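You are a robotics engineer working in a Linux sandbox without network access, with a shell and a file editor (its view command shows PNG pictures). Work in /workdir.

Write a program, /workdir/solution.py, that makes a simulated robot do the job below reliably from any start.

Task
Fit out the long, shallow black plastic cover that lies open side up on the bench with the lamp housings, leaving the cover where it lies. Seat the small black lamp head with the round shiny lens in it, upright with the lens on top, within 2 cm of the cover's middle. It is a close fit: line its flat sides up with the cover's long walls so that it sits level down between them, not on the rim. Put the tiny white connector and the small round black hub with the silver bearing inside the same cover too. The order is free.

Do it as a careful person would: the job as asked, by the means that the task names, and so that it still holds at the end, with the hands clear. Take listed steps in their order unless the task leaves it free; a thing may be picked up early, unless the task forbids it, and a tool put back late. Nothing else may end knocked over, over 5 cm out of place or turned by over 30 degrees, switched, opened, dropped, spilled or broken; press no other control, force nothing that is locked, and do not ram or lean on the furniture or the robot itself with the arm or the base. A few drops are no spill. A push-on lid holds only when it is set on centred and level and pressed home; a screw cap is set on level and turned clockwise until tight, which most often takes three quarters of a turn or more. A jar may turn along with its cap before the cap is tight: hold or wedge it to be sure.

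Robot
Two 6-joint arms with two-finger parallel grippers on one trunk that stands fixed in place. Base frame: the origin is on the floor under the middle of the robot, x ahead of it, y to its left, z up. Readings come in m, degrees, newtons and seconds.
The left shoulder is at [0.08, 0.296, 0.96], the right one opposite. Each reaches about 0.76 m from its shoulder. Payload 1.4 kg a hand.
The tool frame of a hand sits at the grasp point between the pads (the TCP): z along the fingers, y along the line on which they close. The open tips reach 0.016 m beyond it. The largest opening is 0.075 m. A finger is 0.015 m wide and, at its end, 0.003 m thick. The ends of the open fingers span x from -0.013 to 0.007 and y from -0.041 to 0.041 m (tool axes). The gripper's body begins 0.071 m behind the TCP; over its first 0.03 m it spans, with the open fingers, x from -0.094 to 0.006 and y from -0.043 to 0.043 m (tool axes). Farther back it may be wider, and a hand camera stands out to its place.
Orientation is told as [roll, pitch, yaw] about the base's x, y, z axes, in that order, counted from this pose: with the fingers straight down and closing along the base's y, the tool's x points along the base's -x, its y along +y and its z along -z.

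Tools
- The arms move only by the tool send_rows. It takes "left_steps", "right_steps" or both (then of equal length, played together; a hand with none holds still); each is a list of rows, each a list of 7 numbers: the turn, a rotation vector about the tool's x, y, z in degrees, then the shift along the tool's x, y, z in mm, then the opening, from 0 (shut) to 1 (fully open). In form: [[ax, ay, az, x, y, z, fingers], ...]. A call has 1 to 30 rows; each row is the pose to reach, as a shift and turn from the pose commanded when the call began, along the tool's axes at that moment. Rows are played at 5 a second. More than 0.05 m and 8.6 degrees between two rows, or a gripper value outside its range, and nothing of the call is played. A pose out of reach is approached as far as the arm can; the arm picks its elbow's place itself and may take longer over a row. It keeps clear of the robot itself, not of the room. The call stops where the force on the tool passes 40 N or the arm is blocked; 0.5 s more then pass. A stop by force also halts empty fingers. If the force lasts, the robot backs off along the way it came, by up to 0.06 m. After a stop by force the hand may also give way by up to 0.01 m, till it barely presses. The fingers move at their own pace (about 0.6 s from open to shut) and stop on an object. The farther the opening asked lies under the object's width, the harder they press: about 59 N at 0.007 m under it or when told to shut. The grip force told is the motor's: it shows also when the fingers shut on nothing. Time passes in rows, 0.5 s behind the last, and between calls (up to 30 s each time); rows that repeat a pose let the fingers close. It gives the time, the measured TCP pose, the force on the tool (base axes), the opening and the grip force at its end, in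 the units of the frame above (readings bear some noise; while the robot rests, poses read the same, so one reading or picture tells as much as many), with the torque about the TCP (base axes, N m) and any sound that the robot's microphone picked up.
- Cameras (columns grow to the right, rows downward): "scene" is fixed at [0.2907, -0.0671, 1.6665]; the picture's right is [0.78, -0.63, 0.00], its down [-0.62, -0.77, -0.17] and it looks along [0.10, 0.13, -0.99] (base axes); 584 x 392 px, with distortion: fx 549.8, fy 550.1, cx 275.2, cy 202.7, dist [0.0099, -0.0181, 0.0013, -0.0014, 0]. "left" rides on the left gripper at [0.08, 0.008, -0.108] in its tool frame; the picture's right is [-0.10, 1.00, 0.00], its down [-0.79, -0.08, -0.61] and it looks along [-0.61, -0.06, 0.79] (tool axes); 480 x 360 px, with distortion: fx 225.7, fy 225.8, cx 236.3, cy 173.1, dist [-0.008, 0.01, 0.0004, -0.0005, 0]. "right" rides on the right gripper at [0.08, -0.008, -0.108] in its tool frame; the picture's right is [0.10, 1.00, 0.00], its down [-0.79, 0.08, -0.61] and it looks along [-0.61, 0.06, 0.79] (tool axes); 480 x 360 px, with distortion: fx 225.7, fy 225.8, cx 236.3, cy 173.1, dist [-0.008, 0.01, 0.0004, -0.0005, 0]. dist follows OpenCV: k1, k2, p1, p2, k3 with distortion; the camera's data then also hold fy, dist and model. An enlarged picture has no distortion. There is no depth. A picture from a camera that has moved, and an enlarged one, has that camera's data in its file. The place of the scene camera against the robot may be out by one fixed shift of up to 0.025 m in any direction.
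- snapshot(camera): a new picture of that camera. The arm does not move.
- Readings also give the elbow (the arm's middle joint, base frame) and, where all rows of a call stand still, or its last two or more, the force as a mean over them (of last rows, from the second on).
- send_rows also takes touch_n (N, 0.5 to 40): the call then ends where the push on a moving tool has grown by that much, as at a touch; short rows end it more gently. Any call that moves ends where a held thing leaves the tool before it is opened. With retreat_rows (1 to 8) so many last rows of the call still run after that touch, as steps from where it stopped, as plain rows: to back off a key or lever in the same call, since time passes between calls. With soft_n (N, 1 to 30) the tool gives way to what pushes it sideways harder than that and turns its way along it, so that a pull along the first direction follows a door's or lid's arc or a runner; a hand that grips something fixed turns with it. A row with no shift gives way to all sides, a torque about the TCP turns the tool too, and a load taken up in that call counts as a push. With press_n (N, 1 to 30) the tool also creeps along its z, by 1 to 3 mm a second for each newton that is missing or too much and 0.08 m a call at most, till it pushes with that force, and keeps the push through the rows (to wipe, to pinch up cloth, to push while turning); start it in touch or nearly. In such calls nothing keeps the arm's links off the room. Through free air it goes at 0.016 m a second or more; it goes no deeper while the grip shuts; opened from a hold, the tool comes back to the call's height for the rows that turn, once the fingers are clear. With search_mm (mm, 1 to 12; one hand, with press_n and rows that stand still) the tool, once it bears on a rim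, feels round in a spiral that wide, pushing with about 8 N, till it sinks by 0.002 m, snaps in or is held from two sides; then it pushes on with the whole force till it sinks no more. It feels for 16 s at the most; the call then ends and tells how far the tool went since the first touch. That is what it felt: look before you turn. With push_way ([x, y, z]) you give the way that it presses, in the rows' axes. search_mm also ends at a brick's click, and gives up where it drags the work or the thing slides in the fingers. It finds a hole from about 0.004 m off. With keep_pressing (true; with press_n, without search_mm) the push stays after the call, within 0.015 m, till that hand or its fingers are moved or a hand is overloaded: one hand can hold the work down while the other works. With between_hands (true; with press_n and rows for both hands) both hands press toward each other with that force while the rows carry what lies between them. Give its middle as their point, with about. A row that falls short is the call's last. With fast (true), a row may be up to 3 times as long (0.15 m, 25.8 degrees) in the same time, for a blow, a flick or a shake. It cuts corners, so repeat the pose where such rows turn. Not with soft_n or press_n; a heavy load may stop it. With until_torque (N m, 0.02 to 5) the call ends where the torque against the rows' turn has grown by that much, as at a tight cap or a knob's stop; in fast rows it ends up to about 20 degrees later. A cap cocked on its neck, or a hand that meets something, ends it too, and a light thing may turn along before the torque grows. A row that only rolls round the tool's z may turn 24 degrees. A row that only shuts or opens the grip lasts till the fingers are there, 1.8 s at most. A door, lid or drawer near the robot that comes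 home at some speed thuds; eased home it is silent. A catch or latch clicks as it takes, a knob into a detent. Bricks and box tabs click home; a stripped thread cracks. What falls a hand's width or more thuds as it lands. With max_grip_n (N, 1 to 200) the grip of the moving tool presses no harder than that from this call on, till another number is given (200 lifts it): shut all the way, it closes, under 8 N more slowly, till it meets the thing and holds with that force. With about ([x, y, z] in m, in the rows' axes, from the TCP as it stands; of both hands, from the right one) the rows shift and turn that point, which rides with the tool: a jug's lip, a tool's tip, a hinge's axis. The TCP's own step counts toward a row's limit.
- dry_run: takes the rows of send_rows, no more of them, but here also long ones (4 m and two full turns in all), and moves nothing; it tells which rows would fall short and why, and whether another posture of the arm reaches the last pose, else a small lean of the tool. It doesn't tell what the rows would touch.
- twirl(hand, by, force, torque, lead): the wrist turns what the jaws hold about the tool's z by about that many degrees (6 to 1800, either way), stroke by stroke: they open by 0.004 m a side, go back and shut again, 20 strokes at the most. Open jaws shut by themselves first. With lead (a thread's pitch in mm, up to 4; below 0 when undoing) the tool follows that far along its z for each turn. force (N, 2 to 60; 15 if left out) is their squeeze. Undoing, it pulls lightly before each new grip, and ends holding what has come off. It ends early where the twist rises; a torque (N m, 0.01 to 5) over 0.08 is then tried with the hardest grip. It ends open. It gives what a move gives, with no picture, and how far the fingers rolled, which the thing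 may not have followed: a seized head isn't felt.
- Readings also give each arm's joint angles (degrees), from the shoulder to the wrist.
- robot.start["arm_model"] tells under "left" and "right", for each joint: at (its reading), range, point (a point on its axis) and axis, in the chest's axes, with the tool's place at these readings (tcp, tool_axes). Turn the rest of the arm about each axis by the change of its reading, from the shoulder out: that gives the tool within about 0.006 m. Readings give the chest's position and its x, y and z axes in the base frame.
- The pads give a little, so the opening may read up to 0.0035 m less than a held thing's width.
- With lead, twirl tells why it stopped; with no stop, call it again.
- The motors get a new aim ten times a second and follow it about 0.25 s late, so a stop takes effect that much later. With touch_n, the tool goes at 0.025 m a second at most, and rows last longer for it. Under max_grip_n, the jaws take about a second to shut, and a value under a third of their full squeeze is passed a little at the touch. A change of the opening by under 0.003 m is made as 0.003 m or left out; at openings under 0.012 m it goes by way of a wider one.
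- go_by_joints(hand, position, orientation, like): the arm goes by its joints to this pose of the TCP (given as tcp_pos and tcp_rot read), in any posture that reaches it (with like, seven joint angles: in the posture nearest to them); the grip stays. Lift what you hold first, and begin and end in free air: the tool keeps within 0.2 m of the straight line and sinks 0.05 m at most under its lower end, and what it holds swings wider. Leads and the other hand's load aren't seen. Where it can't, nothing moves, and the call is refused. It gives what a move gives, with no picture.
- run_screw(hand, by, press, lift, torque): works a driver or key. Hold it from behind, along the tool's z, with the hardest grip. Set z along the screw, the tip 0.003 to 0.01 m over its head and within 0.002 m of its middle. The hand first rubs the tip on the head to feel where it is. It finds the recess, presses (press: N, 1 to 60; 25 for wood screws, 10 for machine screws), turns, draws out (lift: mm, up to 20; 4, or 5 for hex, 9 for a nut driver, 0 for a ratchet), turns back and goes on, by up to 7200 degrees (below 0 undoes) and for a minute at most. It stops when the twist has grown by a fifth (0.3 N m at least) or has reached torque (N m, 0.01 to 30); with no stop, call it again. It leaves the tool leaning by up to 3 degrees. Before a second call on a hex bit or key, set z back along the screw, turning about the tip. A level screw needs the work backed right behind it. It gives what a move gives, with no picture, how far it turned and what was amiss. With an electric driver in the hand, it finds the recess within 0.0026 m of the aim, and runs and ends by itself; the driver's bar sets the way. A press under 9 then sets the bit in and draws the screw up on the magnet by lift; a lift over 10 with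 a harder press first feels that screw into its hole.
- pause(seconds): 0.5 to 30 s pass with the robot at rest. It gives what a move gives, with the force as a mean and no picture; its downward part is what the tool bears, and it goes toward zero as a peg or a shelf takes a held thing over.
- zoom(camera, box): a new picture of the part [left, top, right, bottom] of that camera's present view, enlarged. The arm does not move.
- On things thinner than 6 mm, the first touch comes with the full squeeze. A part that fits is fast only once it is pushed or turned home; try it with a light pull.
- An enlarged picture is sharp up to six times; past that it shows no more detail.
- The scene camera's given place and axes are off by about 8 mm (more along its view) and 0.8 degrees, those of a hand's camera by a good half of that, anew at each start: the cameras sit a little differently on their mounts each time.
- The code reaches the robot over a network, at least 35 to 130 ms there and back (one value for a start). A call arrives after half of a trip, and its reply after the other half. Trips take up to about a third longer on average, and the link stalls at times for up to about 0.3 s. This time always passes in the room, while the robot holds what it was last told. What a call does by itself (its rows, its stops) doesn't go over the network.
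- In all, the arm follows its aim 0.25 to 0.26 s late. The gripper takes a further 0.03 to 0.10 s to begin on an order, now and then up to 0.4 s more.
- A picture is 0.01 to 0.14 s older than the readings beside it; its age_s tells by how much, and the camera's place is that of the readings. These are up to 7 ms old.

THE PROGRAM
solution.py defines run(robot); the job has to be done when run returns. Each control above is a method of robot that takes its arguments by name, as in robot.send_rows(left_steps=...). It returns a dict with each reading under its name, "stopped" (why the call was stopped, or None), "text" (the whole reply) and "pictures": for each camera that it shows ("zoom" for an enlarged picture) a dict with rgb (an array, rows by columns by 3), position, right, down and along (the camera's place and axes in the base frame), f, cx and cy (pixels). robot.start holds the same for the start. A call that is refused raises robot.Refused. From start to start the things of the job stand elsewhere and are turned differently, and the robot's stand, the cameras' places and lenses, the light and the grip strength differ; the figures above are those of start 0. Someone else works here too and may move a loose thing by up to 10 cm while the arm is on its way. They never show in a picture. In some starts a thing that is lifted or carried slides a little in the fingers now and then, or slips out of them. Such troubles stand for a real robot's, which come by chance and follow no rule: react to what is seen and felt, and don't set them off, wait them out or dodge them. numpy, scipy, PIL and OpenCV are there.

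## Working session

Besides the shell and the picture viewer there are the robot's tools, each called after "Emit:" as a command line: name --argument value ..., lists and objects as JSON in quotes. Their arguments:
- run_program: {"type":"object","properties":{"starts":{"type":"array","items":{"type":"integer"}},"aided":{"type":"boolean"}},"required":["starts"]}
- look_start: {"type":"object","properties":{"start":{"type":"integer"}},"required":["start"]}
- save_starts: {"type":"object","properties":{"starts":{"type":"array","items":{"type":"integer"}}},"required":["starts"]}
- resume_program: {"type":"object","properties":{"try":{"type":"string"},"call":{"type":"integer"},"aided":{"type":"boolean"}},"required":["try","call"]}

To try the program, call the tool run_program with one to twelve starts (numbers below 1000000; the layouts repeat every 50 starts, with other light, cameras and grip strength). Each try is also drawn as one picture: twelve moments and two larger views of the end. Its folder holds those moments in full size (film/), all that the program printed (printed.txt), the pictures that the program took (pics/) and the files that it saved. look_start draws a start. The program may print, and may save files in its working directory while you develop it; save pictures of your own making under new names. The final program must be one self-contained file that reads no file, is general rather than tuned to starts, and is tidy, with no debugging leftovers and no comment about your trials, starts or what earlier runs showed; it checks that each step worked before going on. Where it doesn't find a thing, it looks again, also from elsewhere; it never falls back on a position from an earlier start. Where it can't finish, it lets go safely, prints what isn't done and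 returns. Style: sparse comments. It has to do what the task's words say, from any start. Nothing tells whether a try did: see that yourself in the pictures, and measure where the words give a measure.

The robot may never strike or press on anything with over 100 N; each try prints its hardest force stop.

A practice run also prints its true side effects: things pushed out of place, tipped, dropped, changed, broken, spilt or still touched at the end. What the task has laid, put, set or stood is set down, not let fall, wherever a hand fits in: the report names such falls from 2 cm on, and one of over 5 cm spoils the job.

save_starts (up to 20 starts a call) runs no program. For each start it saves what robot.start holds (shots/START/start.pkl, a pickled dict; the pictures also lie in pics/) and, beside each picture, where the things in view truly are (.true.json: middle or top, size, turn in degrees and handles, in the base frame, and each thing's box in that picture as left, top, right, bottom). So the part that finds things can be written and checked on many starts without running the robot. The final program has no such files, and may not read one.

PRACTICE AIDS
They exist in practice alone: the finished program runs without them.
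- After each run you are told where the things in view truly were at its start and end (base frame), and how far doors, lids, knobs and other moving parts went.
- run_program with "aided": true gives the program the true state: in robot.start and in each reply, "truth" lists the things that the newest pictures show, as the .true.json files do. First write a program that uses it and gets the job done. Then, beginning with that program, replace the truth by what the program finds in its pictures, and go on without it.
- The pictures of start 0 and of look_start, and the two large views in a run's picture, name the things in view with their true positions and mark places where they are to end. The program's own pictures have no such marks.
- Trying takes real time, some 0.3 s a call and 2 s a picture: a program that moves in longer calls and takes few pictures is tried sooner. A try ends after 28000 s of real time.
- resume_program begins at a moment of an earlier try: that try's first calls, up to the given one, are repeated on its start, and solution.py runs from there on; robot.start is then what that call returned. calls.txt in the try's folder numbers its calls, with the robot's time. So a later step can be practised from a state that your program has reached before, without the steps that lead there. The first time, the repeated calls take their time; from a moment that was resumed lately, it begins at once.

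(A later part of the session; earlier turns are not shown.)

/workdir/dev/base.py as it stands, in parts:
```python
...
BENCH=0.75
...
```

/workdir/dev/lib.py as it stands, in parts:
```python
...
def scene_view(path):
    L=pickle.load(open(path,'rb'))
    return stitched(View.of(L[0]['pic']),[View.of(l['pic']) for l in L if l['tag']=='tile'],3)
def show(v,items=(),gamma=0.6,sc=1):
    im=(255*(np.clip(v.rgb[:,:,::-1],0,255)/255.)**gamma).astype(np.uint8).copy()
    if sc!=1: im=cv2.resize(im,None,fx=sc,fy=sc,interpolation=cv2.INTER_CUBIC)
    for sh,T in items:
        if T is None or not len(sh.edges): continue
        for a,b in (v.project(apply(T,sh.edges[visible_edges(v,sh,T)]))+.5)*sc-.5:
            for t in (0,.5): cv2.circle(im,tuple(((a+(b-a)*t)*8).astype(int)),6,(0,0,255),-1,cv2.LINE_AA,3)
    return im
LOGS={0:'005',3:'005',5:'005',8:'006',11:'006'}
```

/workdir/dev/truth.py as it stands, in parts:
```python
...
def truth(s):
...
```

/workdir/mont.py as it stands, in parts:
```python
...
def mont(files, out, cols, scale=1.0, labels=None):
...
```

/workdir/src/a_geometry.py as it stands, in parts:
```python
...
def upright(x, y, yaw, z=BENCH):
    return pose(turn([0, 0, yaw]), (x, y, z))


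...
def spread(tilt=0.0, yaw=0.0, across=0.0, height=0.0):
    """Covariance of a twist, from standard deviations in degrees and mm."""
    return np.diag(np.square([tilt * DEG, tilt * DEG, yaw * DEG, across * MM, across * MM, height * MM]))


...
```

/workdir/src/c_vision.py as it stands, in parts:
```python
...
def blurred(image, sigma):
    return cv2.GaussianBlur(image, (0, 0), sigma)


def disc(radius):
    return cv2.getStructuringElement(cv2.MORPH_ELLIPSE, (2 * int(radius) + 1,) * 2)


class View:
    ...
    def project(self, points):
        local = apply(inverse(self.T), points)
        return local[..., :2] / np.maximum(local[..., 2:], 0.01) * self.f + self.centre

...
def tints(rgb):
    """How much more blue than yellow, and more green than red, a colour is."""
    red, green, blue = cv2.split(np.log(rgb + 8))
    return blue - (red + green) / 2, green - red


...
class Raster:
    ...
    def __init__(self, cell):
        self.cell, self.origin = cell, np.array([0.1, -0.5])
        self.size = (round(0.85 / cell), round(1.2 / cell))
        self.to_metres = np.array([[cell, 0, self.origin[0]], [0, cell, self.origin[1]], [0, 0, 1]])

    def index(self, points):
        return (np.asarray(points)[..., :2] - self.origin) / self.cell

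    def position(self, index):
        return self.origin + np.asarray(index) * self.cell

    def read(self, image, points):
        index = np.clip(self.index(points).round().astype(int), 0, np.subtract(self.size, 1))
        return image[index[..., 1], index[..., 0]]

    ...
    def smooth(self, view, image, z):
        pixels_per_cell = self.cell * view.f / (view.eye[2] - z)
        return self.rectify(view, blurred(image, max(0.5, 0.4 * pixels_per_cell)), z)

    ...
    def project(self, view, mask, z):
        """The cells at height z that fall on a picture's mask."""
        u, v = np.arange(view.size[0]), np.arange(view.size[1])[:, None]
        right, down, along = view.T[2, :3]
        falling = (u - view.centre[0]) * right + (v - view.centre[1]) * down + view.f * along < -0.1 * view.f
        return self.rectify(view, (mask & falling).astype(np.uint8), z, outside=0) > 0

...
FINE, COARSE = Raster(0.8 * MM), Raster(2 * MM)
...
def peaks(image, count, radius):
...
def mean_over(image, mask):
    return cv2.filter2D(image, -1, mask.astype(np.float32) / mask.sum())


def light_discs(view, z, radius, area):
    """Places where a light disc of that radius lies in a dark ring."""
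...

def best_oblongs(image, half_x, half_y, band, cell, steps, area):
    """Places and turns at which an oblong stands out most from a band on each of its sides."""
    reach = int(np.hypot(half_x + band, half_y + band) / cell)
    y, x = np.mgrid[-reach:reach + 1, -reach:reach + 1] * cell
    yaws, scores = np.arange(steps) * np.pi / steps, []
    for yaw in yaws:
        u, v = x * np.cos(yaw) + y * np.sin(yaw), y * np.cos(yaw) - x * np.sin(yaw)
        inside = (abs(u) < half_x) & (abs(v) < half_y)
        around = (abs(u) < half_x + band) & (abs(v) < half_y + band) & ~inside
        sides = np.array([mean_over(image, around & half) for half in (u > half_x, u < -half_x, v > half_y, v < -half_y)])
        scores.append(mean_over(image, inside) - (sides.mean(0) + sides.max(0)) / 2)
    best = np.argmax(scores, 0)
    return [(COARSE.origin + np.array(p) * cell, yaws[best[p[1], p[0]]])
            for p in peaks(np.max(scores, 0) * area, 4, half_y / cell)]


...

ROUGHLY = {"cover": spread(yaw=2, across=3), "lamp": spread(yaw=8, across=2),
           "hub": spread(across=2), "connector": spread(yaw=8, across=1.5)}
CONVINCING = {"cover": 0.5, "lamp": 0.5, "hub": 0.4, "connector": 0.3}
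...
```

```bash
cd /workdir; cat dev/lib.py dev/truth.py dev/t2.py mont.py; cat dev/base.py
```

```text
import glob,sys,pickle,time
sys.path.append('/workdir')
exec(''.join(open(f).read() for f in sorted(glob.glob('/workdir/src/[a-y]_*.py'))),globals())
from truth import truth
from mont import mont
np.set_printoptions(suppress=True,precision=2,linewidth=160)
def scene_view(path):
    L=pickle.load(open(path,'rb'))
    return stitched(View.of(L[0]['pic']),[View.of(l['pic']) for l in L if l['tag']=='tile'],3)
def show(v,items=(),gamma=0.6,sc=1):
    im=(255*(np.clip(v.rgb[:,:,::-1],0,255)/255.)**gamma).astype(np.uint8).copy()
    if sc!=1: im=cv2.resize(im,None,fx=sc,fy=sc,interpolation=cv2.INTER_CUBIC)
    for sh,T in items:
        if T is None or not len(sh.edges): continue
        for a,b in (v.project(apply(T,sh.edges[visible_edges(v,sh,T)]))+.5)*sc-.5:
            for t in (0,.5): cv2.circle(im,tuple(((a+(b-a)*t)*8).astype(int)),6,(0,0,255),-1,cv2.LINE_AA,3)
    return im
LOGS={0:'005',3:'005',5:'005',8:'006',11:'006'}
import json
def truth(s):
    T={};hs=[]
    for c in ['scene','left','right']:
        for t in json.load(open(f'/workdir/shots/{s%50}/pics/000_{c}.true.json'))['things']:
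            if 'housing' in t['name']:
                if t['centre'] not in [h['centre'] for h in hs]: hs.append(t)
            else: T[{'black yoke cover':'cover','lamp head':'lamp','red-dot spindle hub':'hub','dropped connector':'connector','insulating tape':'tape'}.get(t['name'],t['name'])]=t
    T['housings']=hs
    return T
from lib import *
ims=[]
starts=[int(a) for a in sys.argv[1:]] or list(LOGS)
for s in starts:
    t0=time.time();TR=truth(s)
    if s in LOGS: v=scene_view(f'../runs/{LOGS[s]}_start{s}/log.pkl')
    else:
        w=View.of(pickle.load(open(f'../shots/{s}/start.pkl','rb'))['pictures']['scene']);v=stitched(w,[],3)
    t1=time.time();b=Bench(v);area=grown(b.mat,15)&b.seen;t2=time.time()
    C,sc=best_fit(v,'cover',area,[],0.02);t3=time.time()
    dz=BENCH-C[2,3];v.T=raised(v.T,dz);C=raised(C,dz)
    o='%d dz %.1f'%(s,dz*1000);F={'cover':(C,sc)};oth=[]
    for n in ('lamp','hub','connector'):
        F[n]=best_fit(v,n,area,oth);oth.append((SHAPES[n],F[n][0]))
        area=area&~grown(COARSE.project(v,v.silhouette(*oth[-1])>0,BENCH),2)
    for n,(T,x) in F.items():
        o+=' | %s %.2f %s %.1f'%(n[:3],x,np.round((T[:2,3]-TR[n]['centre'][:2])*1000,1),wrapped(yaw_of(T)-TR[n]['yaw']*DEG,dict(lamp=np.pi/2,cover=2*np.pi,hub=1e-9,connector=np.pi)[n])/DEG)
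    print(o,'t %.1f %.1f %.1f %.1f'%(t1-t0,t2-t1,t3-t2,time.time()-t3))
    H=Housings();H.add(v,b,np.zeros(v.size[::-1],bool))
    im=(255*(np.clip(COARSE.smooth(v,v.rgb,BENCH)[:,:,::-1],0,255)/255)**.6).astype(np.uint8)*b.seen[...,None].astype(np.uint8)
    for m,c in ((b.mat,(0,255,0)),(b.coloured,(0,255,255)),(H.mask,(0,0,255))): cv2.drawContours(im,cv2.findContours(m.astype(np.uint8),cv2.RETR_LIST,1)[0],-1,c,1)
    ims.append(im[100:500])
mont(ims,'../v/m1.png',5,0.8,starts)
import sys, cv2, numpy as np
def mont(files, out, cols, scale=1.0, labels=None):
    ims=[]
    for i,f in enumerate(files):
        im=cv2.imread(f) if isinstance(f,str) else f
        im=cv2.resize(im,None,fx=scale,fy=scale,interpolation=cv2.INTER_AREA if scale<1 else cv2.INTER_CUBIC)
        if labels: cv2.putText(im,str(labels[i]),(3,14),0,0.5,(0,255,255),1)
        ims.append(im)
    h=max(i.shape[0] for i in ims); w=max(i.shape[1] for i in ims)
    rows=(len(ims)+cols-1)//cols
    M=np.zeros((rows*h,cols*w,3),np.uint8)
    for i,im in enumerate(ims):
        M[(i//cols)*h:(i//cols)*h+im.shape[0],(i%cols)*w:(i%cols)*w+im.shape[1]]=im
    cv2.imwrite(out,M)
import numpy as np, cv2
from scipy.spatial.transform import Rotation
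BENCH=0.75
DOWN=np.diag([-1.0,1.0,-1.0])
def pose(R=None,p=(0,0,0)):
    T=np.eye(4)
    if R is not None: T[:3,:3]=R
    T[:3,3]=p
    return T
def rot(v): return Rotation.from_rotvec(v).as_matrix()
def rotvec(R): return Rotation.from_matrix(R).as_rotvec()
def inv(T): return pose(T[:3,:3].T,-T[:3,:3].T@T[:3,3])
def apply(T,P): return np.asarray(P)@T[:3,:3].T+T[:3,3]
def tool_pose(p,heading,lean,roll=0):
    return pose(Rotation.from_euler('xyz',[roll,-lean,heading],degrees=True).as_matrix()@DOWN,p)
def ik(hand,T):
    side=1 if hand=='left' else -1
    x,z=T[:3,0],T[:3,2]
    C=T[:3,3]-0.1663*z-0.044*x-np.array([0.06,0.3*side,0.96])
    az=np.arctan2(C[1],C[0])
    er=np.array([np.cos(az),np.sin(az),0]);et=np.array([-np.sin(az),np.cos(az),0])
    pitch=np.arctan2(z@er,-z[2])
    swing=np.arcsin(np.clip(z@et,-1,1))
    n=np.cos(pitch)*er+np.array([0,0,np.sin(pitch)])
    roll=np.arctan2(np.cross(n,-x)@(-z),-x@n)
    wr=np.hypot(C[0],C[1])-0.02-0.074*np.sin(pitch);wz=C[2]+0.074*np.cos(pitch)
    L=np.hypot(wr,wz)
    a,b=0.264,0.2522
    c=np.clip((a*a+L*L-b*b)/(2*a*L),-1,1)
    q2=90-np.degrees(np.arctan2(wz,wr)+np.arccos(c))
    q3=193.76-np.degrees(np.arccos(np.clip((a*a+b*b-L*L)/(2*a*b),-1,1)))
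    q4=180-np.degrees(pitch)-q2-q3
    return np.array([-side*np.degrees(az),q2,q3,q4,90+side*np.degrees(swing),side*np.degrees(roll)]),L
```

```bash
cd /workdir/dev; time python t2.py 0 3 5 8 11; python - <<'E'
from lib import *
ims=[]
for s in (0,3,5,8,11):
    v=scene_view(f'../runs/{LOGS[s]}_start{s}/log.pkl')
    ims.append(show(v,[],0.7,0.36))
mont(ims,'../v/m2.png',3,1,[0,3,5,8,11])
E
cat exp1.py | head -80
```

```text
0 dz 1.4 | cov 0.76 [16.6 -8. ] 0.3 | lam 0.66 [15.1 -9.5] -0.2 | hub 0.69 [14.4 -9.6] -0.0 | con 0.68 [16.7 -8.8] 0.6 t 0.6 0.4 2.8 2.4
3 dz 10.4 | cov 0.78 [ 5.2 -0.1] 0.0 | lam 0.70 [ 3.7 -0.8] -0.4 | hub 0.56 [ 3.6 -1.5] 0.0 | con 0.29 [-16.  226.9] -75.6 t 0.5 0.3 2.3 2.2
5 dz 11.2 | cov 0.81 [ -4.7 -14.3] -0.3 | lam 0.67 [ -4.2 -11.4] -0.5 | hub 0.65 [ -3.6 -14. ] 0.0 | con 0.33 [ 273.8 -129.4] 13.2 t 0.3 0.4 2.4 2.5
8 dz 19.5 | cov 0.81 [0.7 6.7] 0.0 | lam 0.72 [0.4 5.7] 1.4 | hub 0.63 [0.1 4. ] 0.0 | con 0.69 [0.9 6.1] 0.9 t 0.6 0.3 2.7 2.9
11 dz 24.4 | cov 0.77 [-0.4 -5.2] 0.2 | lam 0.68 [-2.4 -6.8] 0.5 | hub 0.55 [-0.4 -3.8] -0.0 | con 0.38 [246.1 -73.5] 62.3 t 0.4 0.3 2.6 2.7
import pickle
LOG=[]
def rd(r,h):
    a=r[h+'_tcp_rot'];return tool_pose(r[h+'_tcp_pos'],a[2],-a[1],a[0])
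class A:
    def __init__(s,robot,h): s.r=robot;s.h=h;s.last=robot.start;s.g=1.0
    @property
    def T(s): return rd(s.last,s.h)
    def go(s,G,g=None,hold=2,**k):
        if g is not None: s.g=g
        D=inv(s.T)@G
        w=np.degrees(rotvec(D[:3,:3]));t=D[:3,3]*1000
        n=int(max(1,np.ceil(np.linalg.norm(w)/7),np.ceil(np.linalg.norm(t)/30)))
        rows=[[*(w*i/n),*(t*i/n),s.g] for i in range(1,n+1)]
        rows+=[rows[-1]]*hold
        s.last=s.r.send_rows(**{s.h+'_steps':[[float(x) for x in r] for r in rows]},**k)
        E=inv(G)@s.T
        print(s.h,'go',np.round(G[:3,3],3),'err mm',np.round((s.T[:3,3]-G[:3,3])*1000,1),'deg',np.round(np.degrees(rotvec(E[:3,:3])),1),s.last['stopped'],s.last[s.h+'_wrist_force'])
    def snap(s,tag):
        p=s.r.snapshot(camera=s.h)['pictures'][s.h]
        LOG.append(dict(tag=tag,cam=s.h,pic=p,T=s.T,q=s.last[s.h+'_joint angles'],open=s.last[s.h+'_opening']))
def run(robot):
    TR={t['name']:t for t in robot.start['truth']}
    L,R=A(robot,'left'),A(robot,'right')
    for a,sd in((L,1),(R,-1)):
        a.go(tool_pose(a.T[:3,3]*[1,1,0]+[0,0,1.04],0,15))
        a.go(tool_pose([0.27,0.47*sd,1.06],20*sd,20))
    r=robot.snapshot(camera='scene')
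    TR.update({t['name']:t for t in r['truth']})
    LOG.append(dict(tag='scene',cam='scene',pic=r['pictures']['scene'],truth=TR))
    for j in range(3):
        for i in range(3):
            x,y=i*188,j*126
            LOG.append(dict(tag='tile',cam='scene',pic=robot.zoom(camera='scene',box=[x,y,x+208,y+140])['pictures']['zoom']))
    for a,sd,names in((R,-1,['lamp head','black yoke cover']),(L,1,['red-dot spindle hub','lamp head'])):
        for n in names:
            c=np.array(TR[n]['centre'])
            az=np.degrees(np.arctan2(c[1]-0.3*sd,c[0]-0.06))
            hd=az+(TR[n]['yaw']-az+45)%90-45 if 'hub' not in n else az
            lean=30
            while ik(a.h,tool_pose([c[0],c[1],0.8],hd,lean))[1]>0.495: lean+=2
            print(n,hd,lean)
            a.go(tool_pose([c[0],c[1],0.96] if 'hub' not in n else [c[0]-0.05,c[1],0.96],hd,lean))
            zs=(0.92,0.88,0.85,0.83,0.81,0.80,0.83,0.88) if 'lamp' not in n else (0.92,0.88,0.85,0.83,0.88)
            for z in zs:
                G=tool_pose([c[0],c[1],z+(0.01 if 'hub' in n else 0)],hd,lean)
                a.go(G);a.go(G)
                a.snap(n)
            if 'cover' in n:
                for d in ([0,.003,0],[0,.006,0],[0,.003,0],[0,0,0],[0,-.003,0],[0,0,0],[.003,0,0],[0,0,0]):
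                    a.go(tool_pose(np.array([c[0],c[1],0.88])+d,hd,lean));a.snap('wiggle')
                LOG.append(dict(tag='arm',cam='scene',pic=robot.snapshot(camera='scene')['pictures']['scene'],T=a.T))
            a.go(tool_pose([c[0]-0.05,c[1],0.96],hd,lean))
        a.go(tool_pose([0.27,0.47*sd,1.06],20*sd,20))
    pickle.dump(LOG,open('log.pkl','wb'))
real	0m31.542s
user	0m29.452s
sys	0m1.312s
```

View /workdir/v/m2.png

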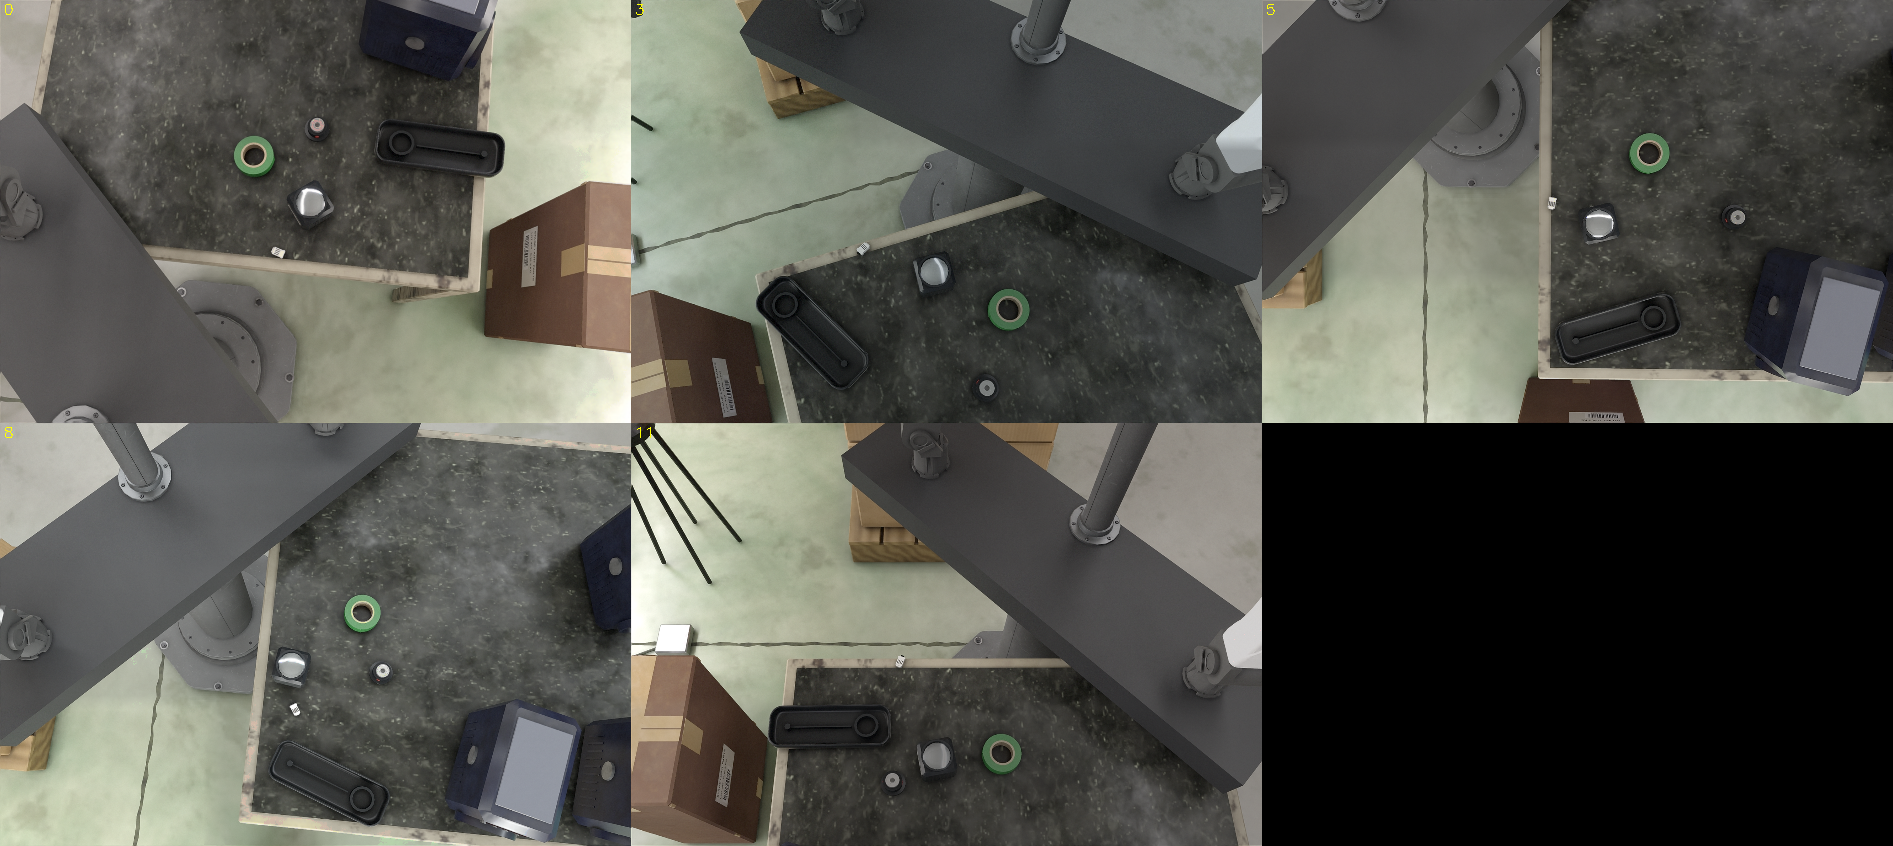

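View /workdir/v/m1.png

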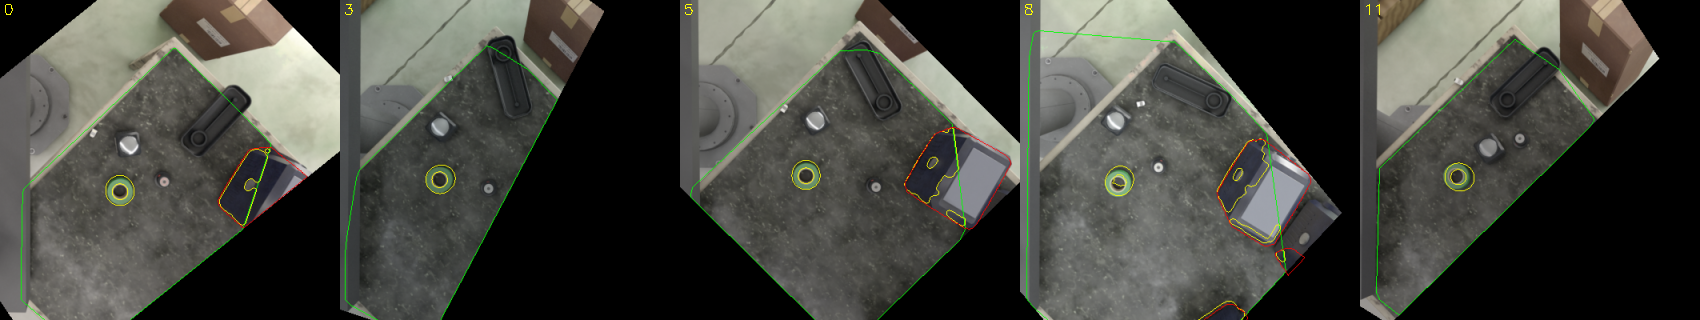

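```bash
cd /workdir/dev; python - <<'E'
from lib import *
ims=[]
for s in (0,3,5,8,11):
    v=scene_view(f'../runs/{LOGS[s]}_start{s}/log.pkl')
    TR=truth(s);c=np.array(TR['connector']['centre'])
    p=v.project(c).astype(int)
    im=np.clip(v.rgb[p[1]-60:p[1]+60,p[0]-60:p[0]+60,::-1],0,255).astype(np.uint8)
    ims.append(cv2.resize(im,None,fx=3,fy=3,interpolation=cv2.INTER_CUBIC))
    print(s,TR['connector'],v.rgb[p[1]-60:p[1]+60,p[0]-60:p[0]+60].reshape(-1,3).max(0))
for s in (8,11):
    L=pickle.load(open(f'../runs/006_start{s}/log.pkl','rb'))
    print([(i,l['tag']) for i,l in enumerate(L) if 'conn' in l['tag']])
    for l in L:
        if 'conn' in l['tag']: ims.append(cv2.resize(l['pic']['rgb'][:,:,::-1],(360,270)))
mont(ims,'../v/m2.png',5,1)
P=np.array([pickle.load(open(f'../shots/{s}/start.pkl','rb'))['pictures']['scene']['position'] for s in range(40)])
print(P.min(0),P.max(0))
E
```

```text
0 {'name': 'dropped connector', 'centre': [0.316, 0.04, 0.753], 'size': [0.018, 0.012, 0.006], 'yaw': 118.0, 'tilt': 0, 'foot_top_z': [0.75, 0.756], 'box': [336, 96, 354, 108]} [231.   223.   211.67]
3 {'name': 'dropped connector', 'centre': [0.366, -0.102, 0.752], 'size': [0.018, 0.012, 0.006], 'yaw': 163.0, 'tilt': 11, 'foot_top_z': [0.747, 0.756], 'box': [251, 102, 262, 116]} [184.48 188.58 187.76]
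5 {'name': 'dropped connector', 'centre': [0.364, -0.018, 0.753], 'size': [0.018, 0.012, 0.006], 'yaw': -56.0, 'tilt': 0, 'foot_top_z': [0.75, 0.756], 'box': [311, 118, 326, 129]} [235. 226. 216.]
8 {'name': 'dropped connector', 'centre': [0.4, -0.048, 0.753], 'size': [0.018, 0.012, 0.006], 'yaw': -13.0, 'tilt': 0, 'foot_top_z': [0.75, 0.756], 'box': [290, 132, 301, 144]} [255. 255. 255.]
11 {'name': 'dropped connector', 'centre': [0.347, -0.09, 0.75], 'size': [0.018, 0.012, 0.006], 'yaw': 26.0, 'tilt': 0, 'foot_top_z': [0.747, 0.753], 'box': [308, 76, 319, 94]} [232.51 227.58 221.54]
[(13, 'zoom dropped connector'), (30, 'dropped connector'), (31, 'zoom dropped connector'), (32, 'dropped connector'), (33, 'zoom dropped connector'), (34, 'dropped connector'), (35, 'zoom dropped connector'), (36, 'dropped connector'), (37, 'zoom dropped connector')]
[(13, 'zoom dropped connector'), (28, 'dropped connector'), (29, 'zoom dropped connector'), (30, 'dropped connector'), (31, 'zoom dropped connector'), (32, 'dropped connector'), (33, 'zoom dropped connector'), (34, 'dropped connector'), (35, 'zoom dropped connector')]
[ 0.09 -0.2   1.53] [0.95 0.4  1.73]
```

View /workdir/v/m2.png

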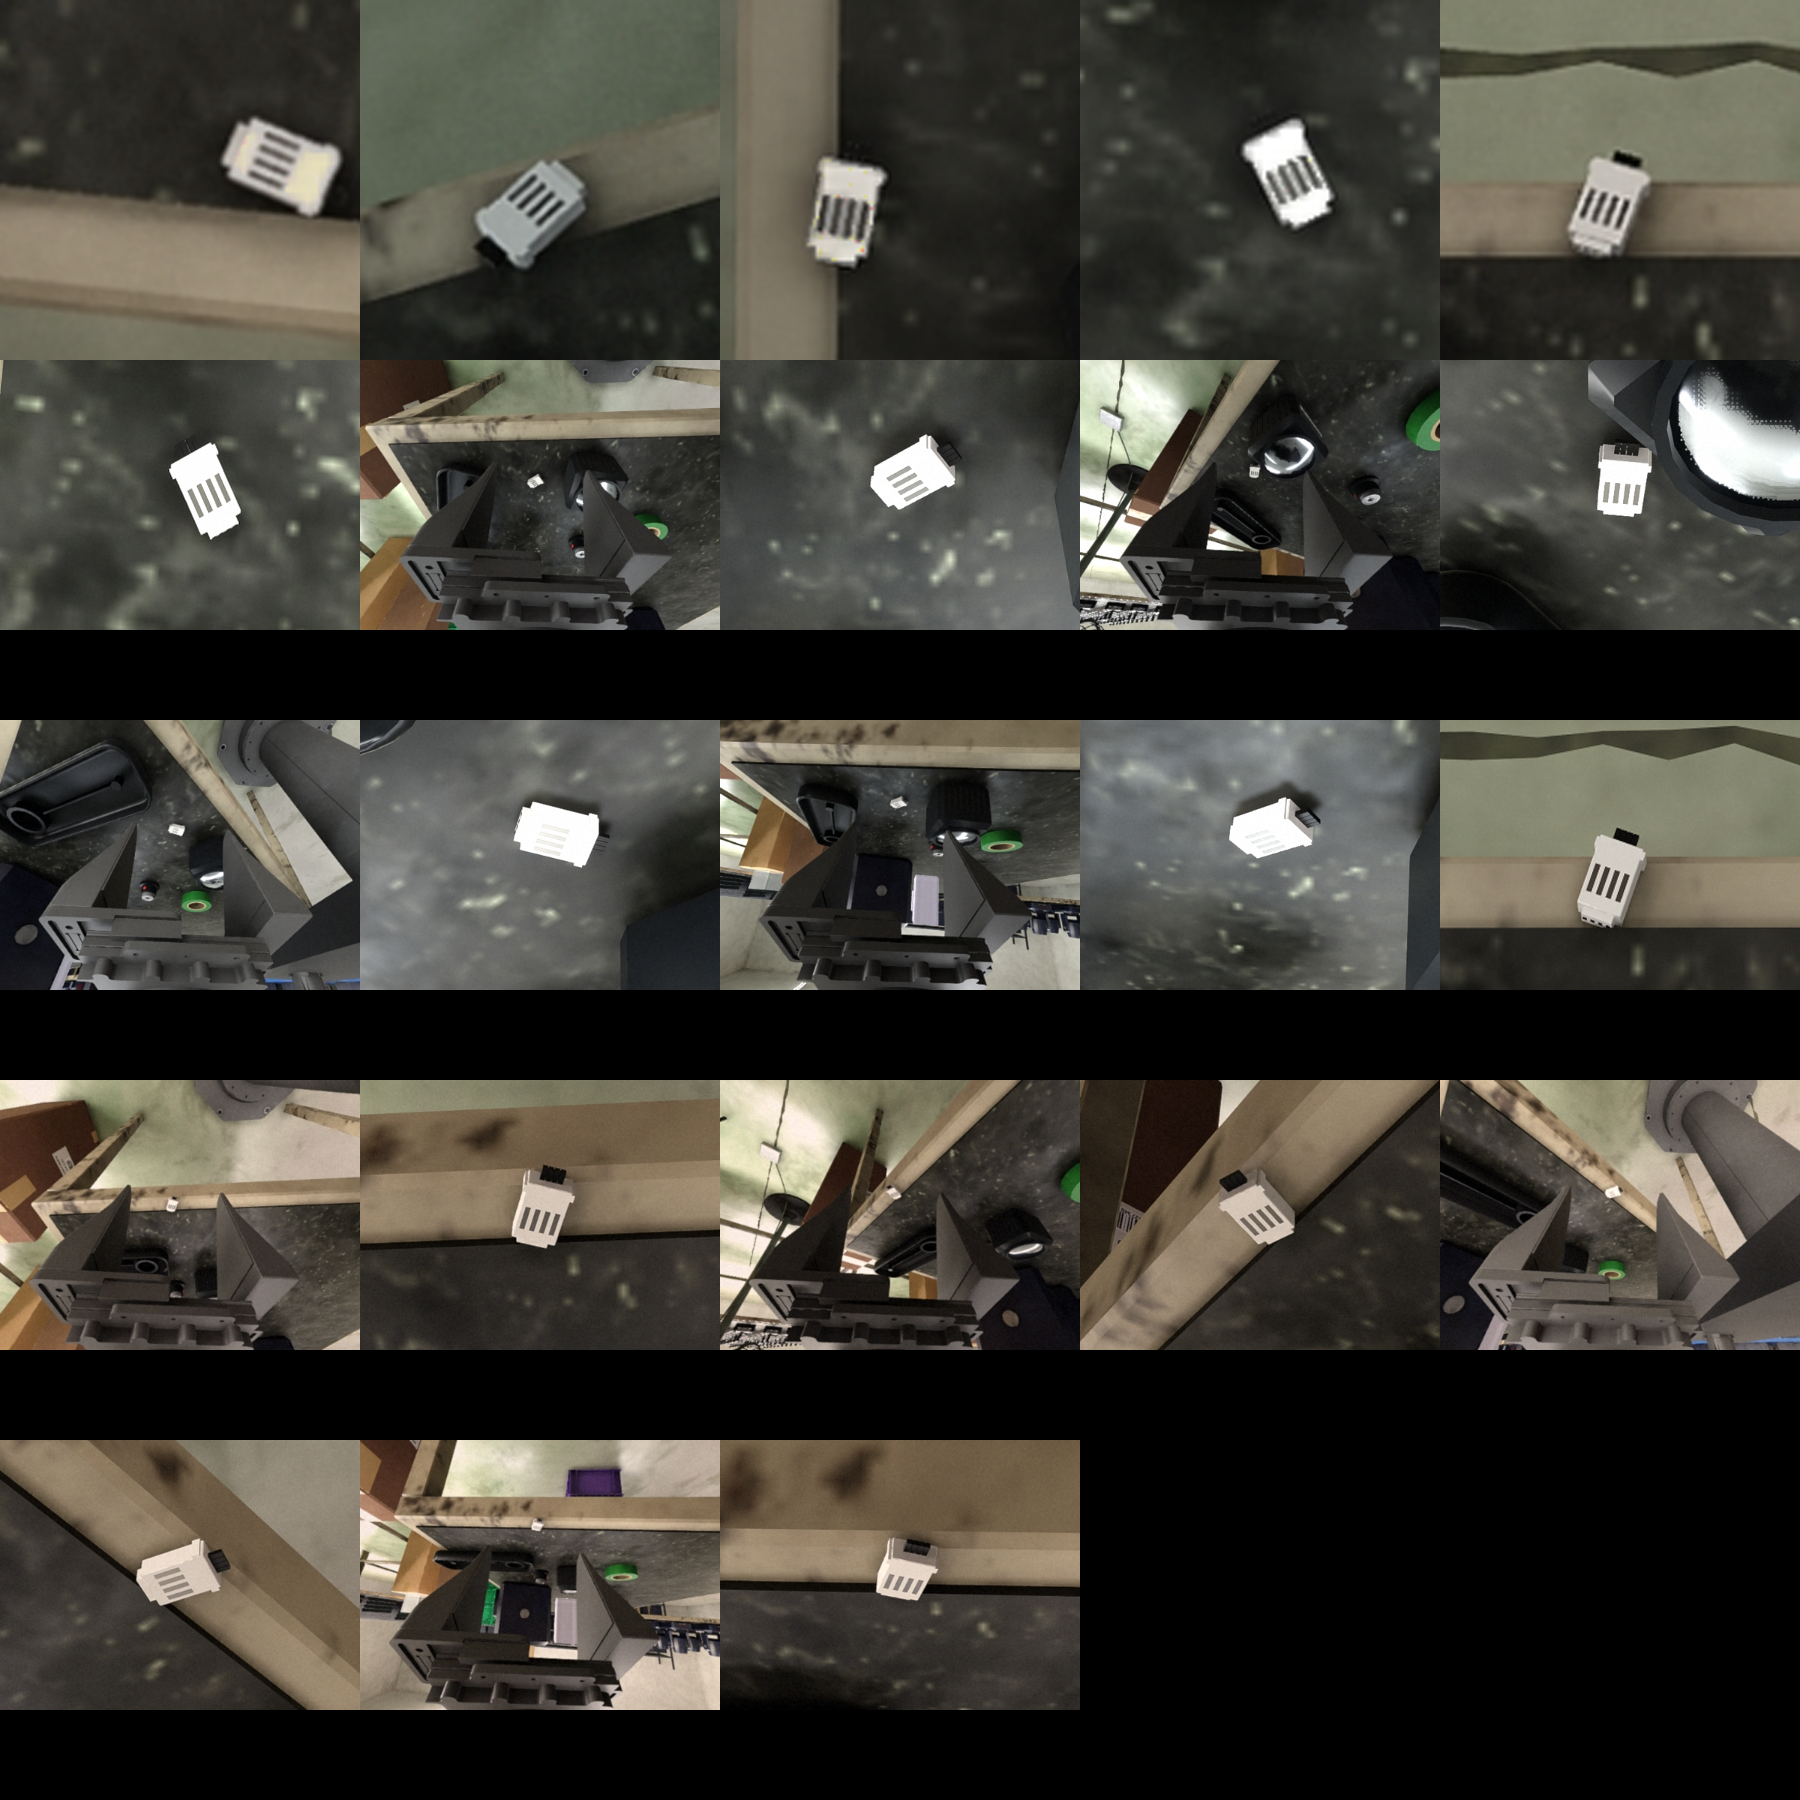

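```bash
cd /workdir; ls runs/005_start0 runs/005_start0/film; python - <<'E'
from mont import mont
import glob,cv2
f=sorted(glob.glob('runs/005_start0/film/*'))
print([cv2.imread(x).shape for x in f[:2]])
mont([f[4],f[6],f[9],f[10]],'v/m1.png',2,1.0)
E
```

```text
runs/005_start0:
calls.txt
film
film.png
log.pkl
pics
printed.txt
solution.py

runs/005_start0/film:
00_0s.png
01_9s.png
02_20s.png
03_32s.png
04_42s.png
05_54s.png
06_63s.png
07_75s.png
08_87s.png
09_98s.png
10_110s.png
11_117s.png
[(400, 640, 3), (400, 640, 3)]
```

View /workdir/v/m1.png

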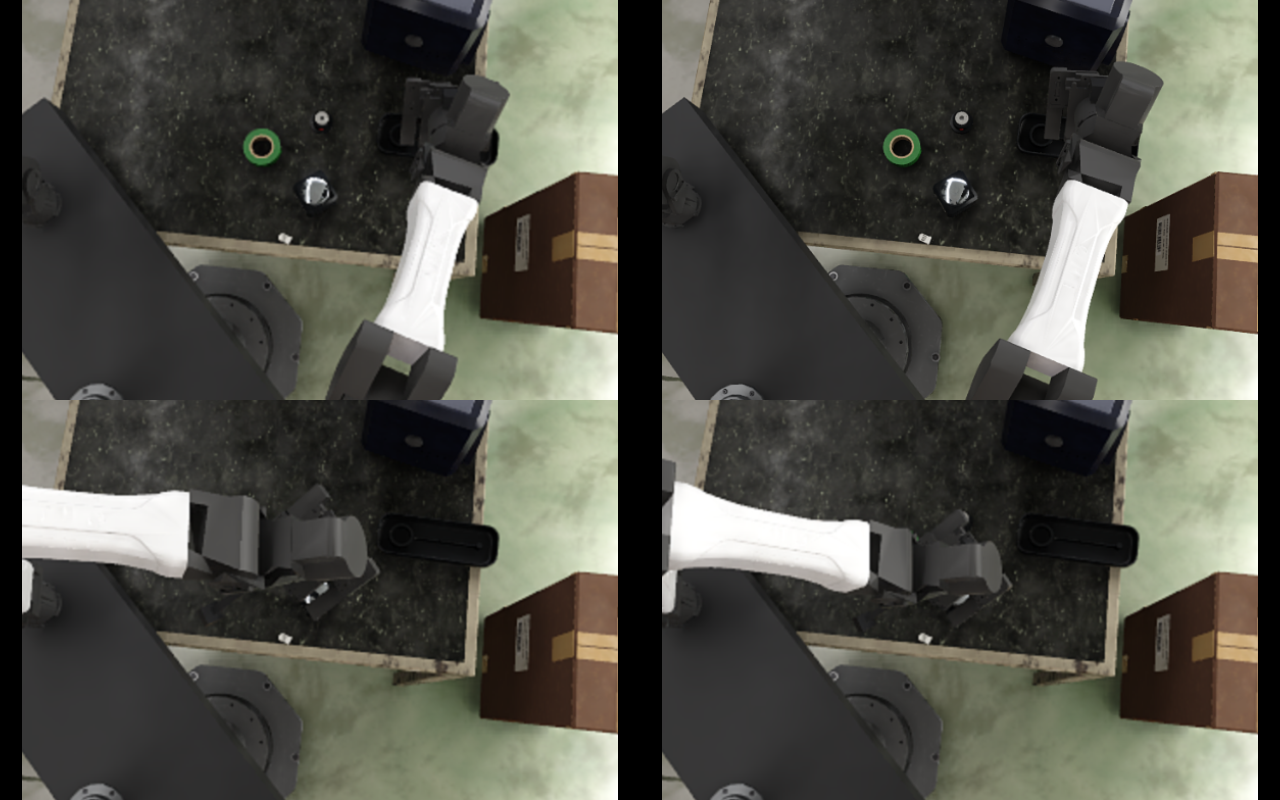

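```bash
cd /workdir; python - <<'E'
import re
p='src/c_vision.py';s=open(p).read()
s=s.replace('''        self.cell, self.origin = cell, np.array([0.1, -0.5])
        self.size = (round(0.85 / cell), round(1.2 / cell))''','''        self.cell, self.origin = cell, np.array([0.16, -0.5])
        self.size = (round(0.8 / cell), round(1.2 / cell))''')
old=s[s.index('def best_oblongs'):s.index('ROUGHLY =')]
new='''def white_specks(view, area):
    """Places where a white thing about a centimetre wide lies on something darker."""
    white = cv2.morphologyEx(FINE.smooth(view, view.rgb[..., 2], BENCH + 5 * MM), cv2.MORPH_CLOSE, disc(2))
    small, large = (cv2.morphologyEx(white, cv2.MORPH_OPEN, disc(radius)) for radius in (4, 11))
    standing_out = blurred(cv2.resize(small - large, COARSE.size, interpolation=cv2.INTER_AREA), 2)
    return [COARSE.position(p) for p in peaks(standing_out * area, 3, 8)]


def bluish_oblongs(view, half_x, half_y, area, band=12 * MM):
    """Places and turns at which an oblong is bluer than a band on each of its sides."""
    blueness = tints(COARSE.smooth(view, view.rgb, BENCH + 15 * MM))[0]
    image = blurred(np.clip(blueness - np.median(blueness[area]), 0, 0.1), 1)[::2, ::2]
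    cell = 2 * COARSE.cell
    reach = int(np.hypot(half_x + band, half_y + band) / cell)
    y, x = np.mgrid[-reach:reach + 1, -reach:reach + 1] * cell
    yaws, scores = np.arange(48) * np.pi / 48, []
    for yaw in yaws:
        u, v = x * np.cos(yaw) + y * np.sin(yaw), y * np.cos(yaw) - x * np.sin(yaw)
        inside = (abs(u) < half_x) & (abs(v) < half_y)
        around = (abs(u) < half_x + band) & (abs(v) < half_y + band) & ~inside
        sides = np.array([mean_over(image, around & side) for side in (u > half_x, u < -half_x, v > half_y, v < -half_y)])
        scores.append(mean_over(image, inside) - (sides.mean(0) + sides.max(0)) / 2)
    best = np.argmax(scores, 0)
    return [(COARSE.position(2 * np.array(p)), yaws[best[p[1], p[0]]])
            for p in peaks(np.max(scores, 0) * area[::2, ::2], 3, half_y / cell)]


def guesses(view, name, area):
    """Rough poses at which the thing may lie."""
    if name == "cover":
        return [upright(*xy, yaw + flip) for xy, yaw in bluish_oblongs(view, 99 * MM, 35 * MM, area) for flip in (0, np.pi)]
    if name == "connector":
        return [upright(*xy, yaw * DEG) for xy in white_specks(view, area) for yaw in range(0, 180, 30)]
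    if name == "hub":
        return [upright(*xy, 0) for xy in light_discs(view, BENCH + 29 * MM, 11 * MM, area)]
    return [upright(*xy, yaw * DEG) for xy in light_discs(view, BENCH + 52 * MM, 20.6 * MM, area) for yaw in (0, 30, 60)]


'''
s=s.replace(old,new)
s=s.replace('"lamp": spread(yaw=8, across=2)','"lamp": spread(yaw=10, across=2)').replace('"connector": spread(yaw=8, across=1.5)}','"connector": spread(yaw=12, across=1.5)}')
open(p,'w').write(s)
E
cd dev; python t2.py 0 3 5 8 11
```

```text
0 dz 1.4 | cov 0.76 [16.6 -8. ] 0.3 | lam 0.66 [15.1 -9.5] -0.2 | hub 0.69 [14.4 -9.6] -0.0 | con 0.69 [16.7 -9.1] -0.4 t 0.5 0.3 2.5 2.2
3 dz 10.5 | cov 0.78 [ 5.2 -0.1] 0.0 | lam 0.69 [ 3.7 -0.7] -0.4 | hub 0.54 [ 4.3 -1.4] 0.0 | con 0.57 [ 5.  -1.2] 0.9 t 0.6 0.3 2.5 1.9
5 dz 11.2 | cov 0.81 [ -4.7 -14.3] -0.3 | lam 0.67 [ -4.2 -11.4] -0.5 | hub 0.65 [ -3.6 -14. ] 0.0 | con 0.62 [ -4.6 -11.5] -0.4 t 0.4 0.3 2.7 2.2
8 dz 19.5 | cov 0.81 [0.7 6.7] 0.0 | lam 0.71 [0.4 5.7] 1.5 | hub 0.63 [0.1 4. ] 0.0 | con 0.69 [0.7 6.2] -0.1 t 0.4 0.3 2.5 2.1
11 dz 24.4 | cov 0.77 [-0.4 -5.2] 0.2 | lam 0.68 [-2.4 -6.8] 0.4 | hub 0.55 [-0.4 -3.8] -0.0 | con 0.56 [ 0.4 -5.7] 1.8 t 0.4 0.3 2.8 2.1
```

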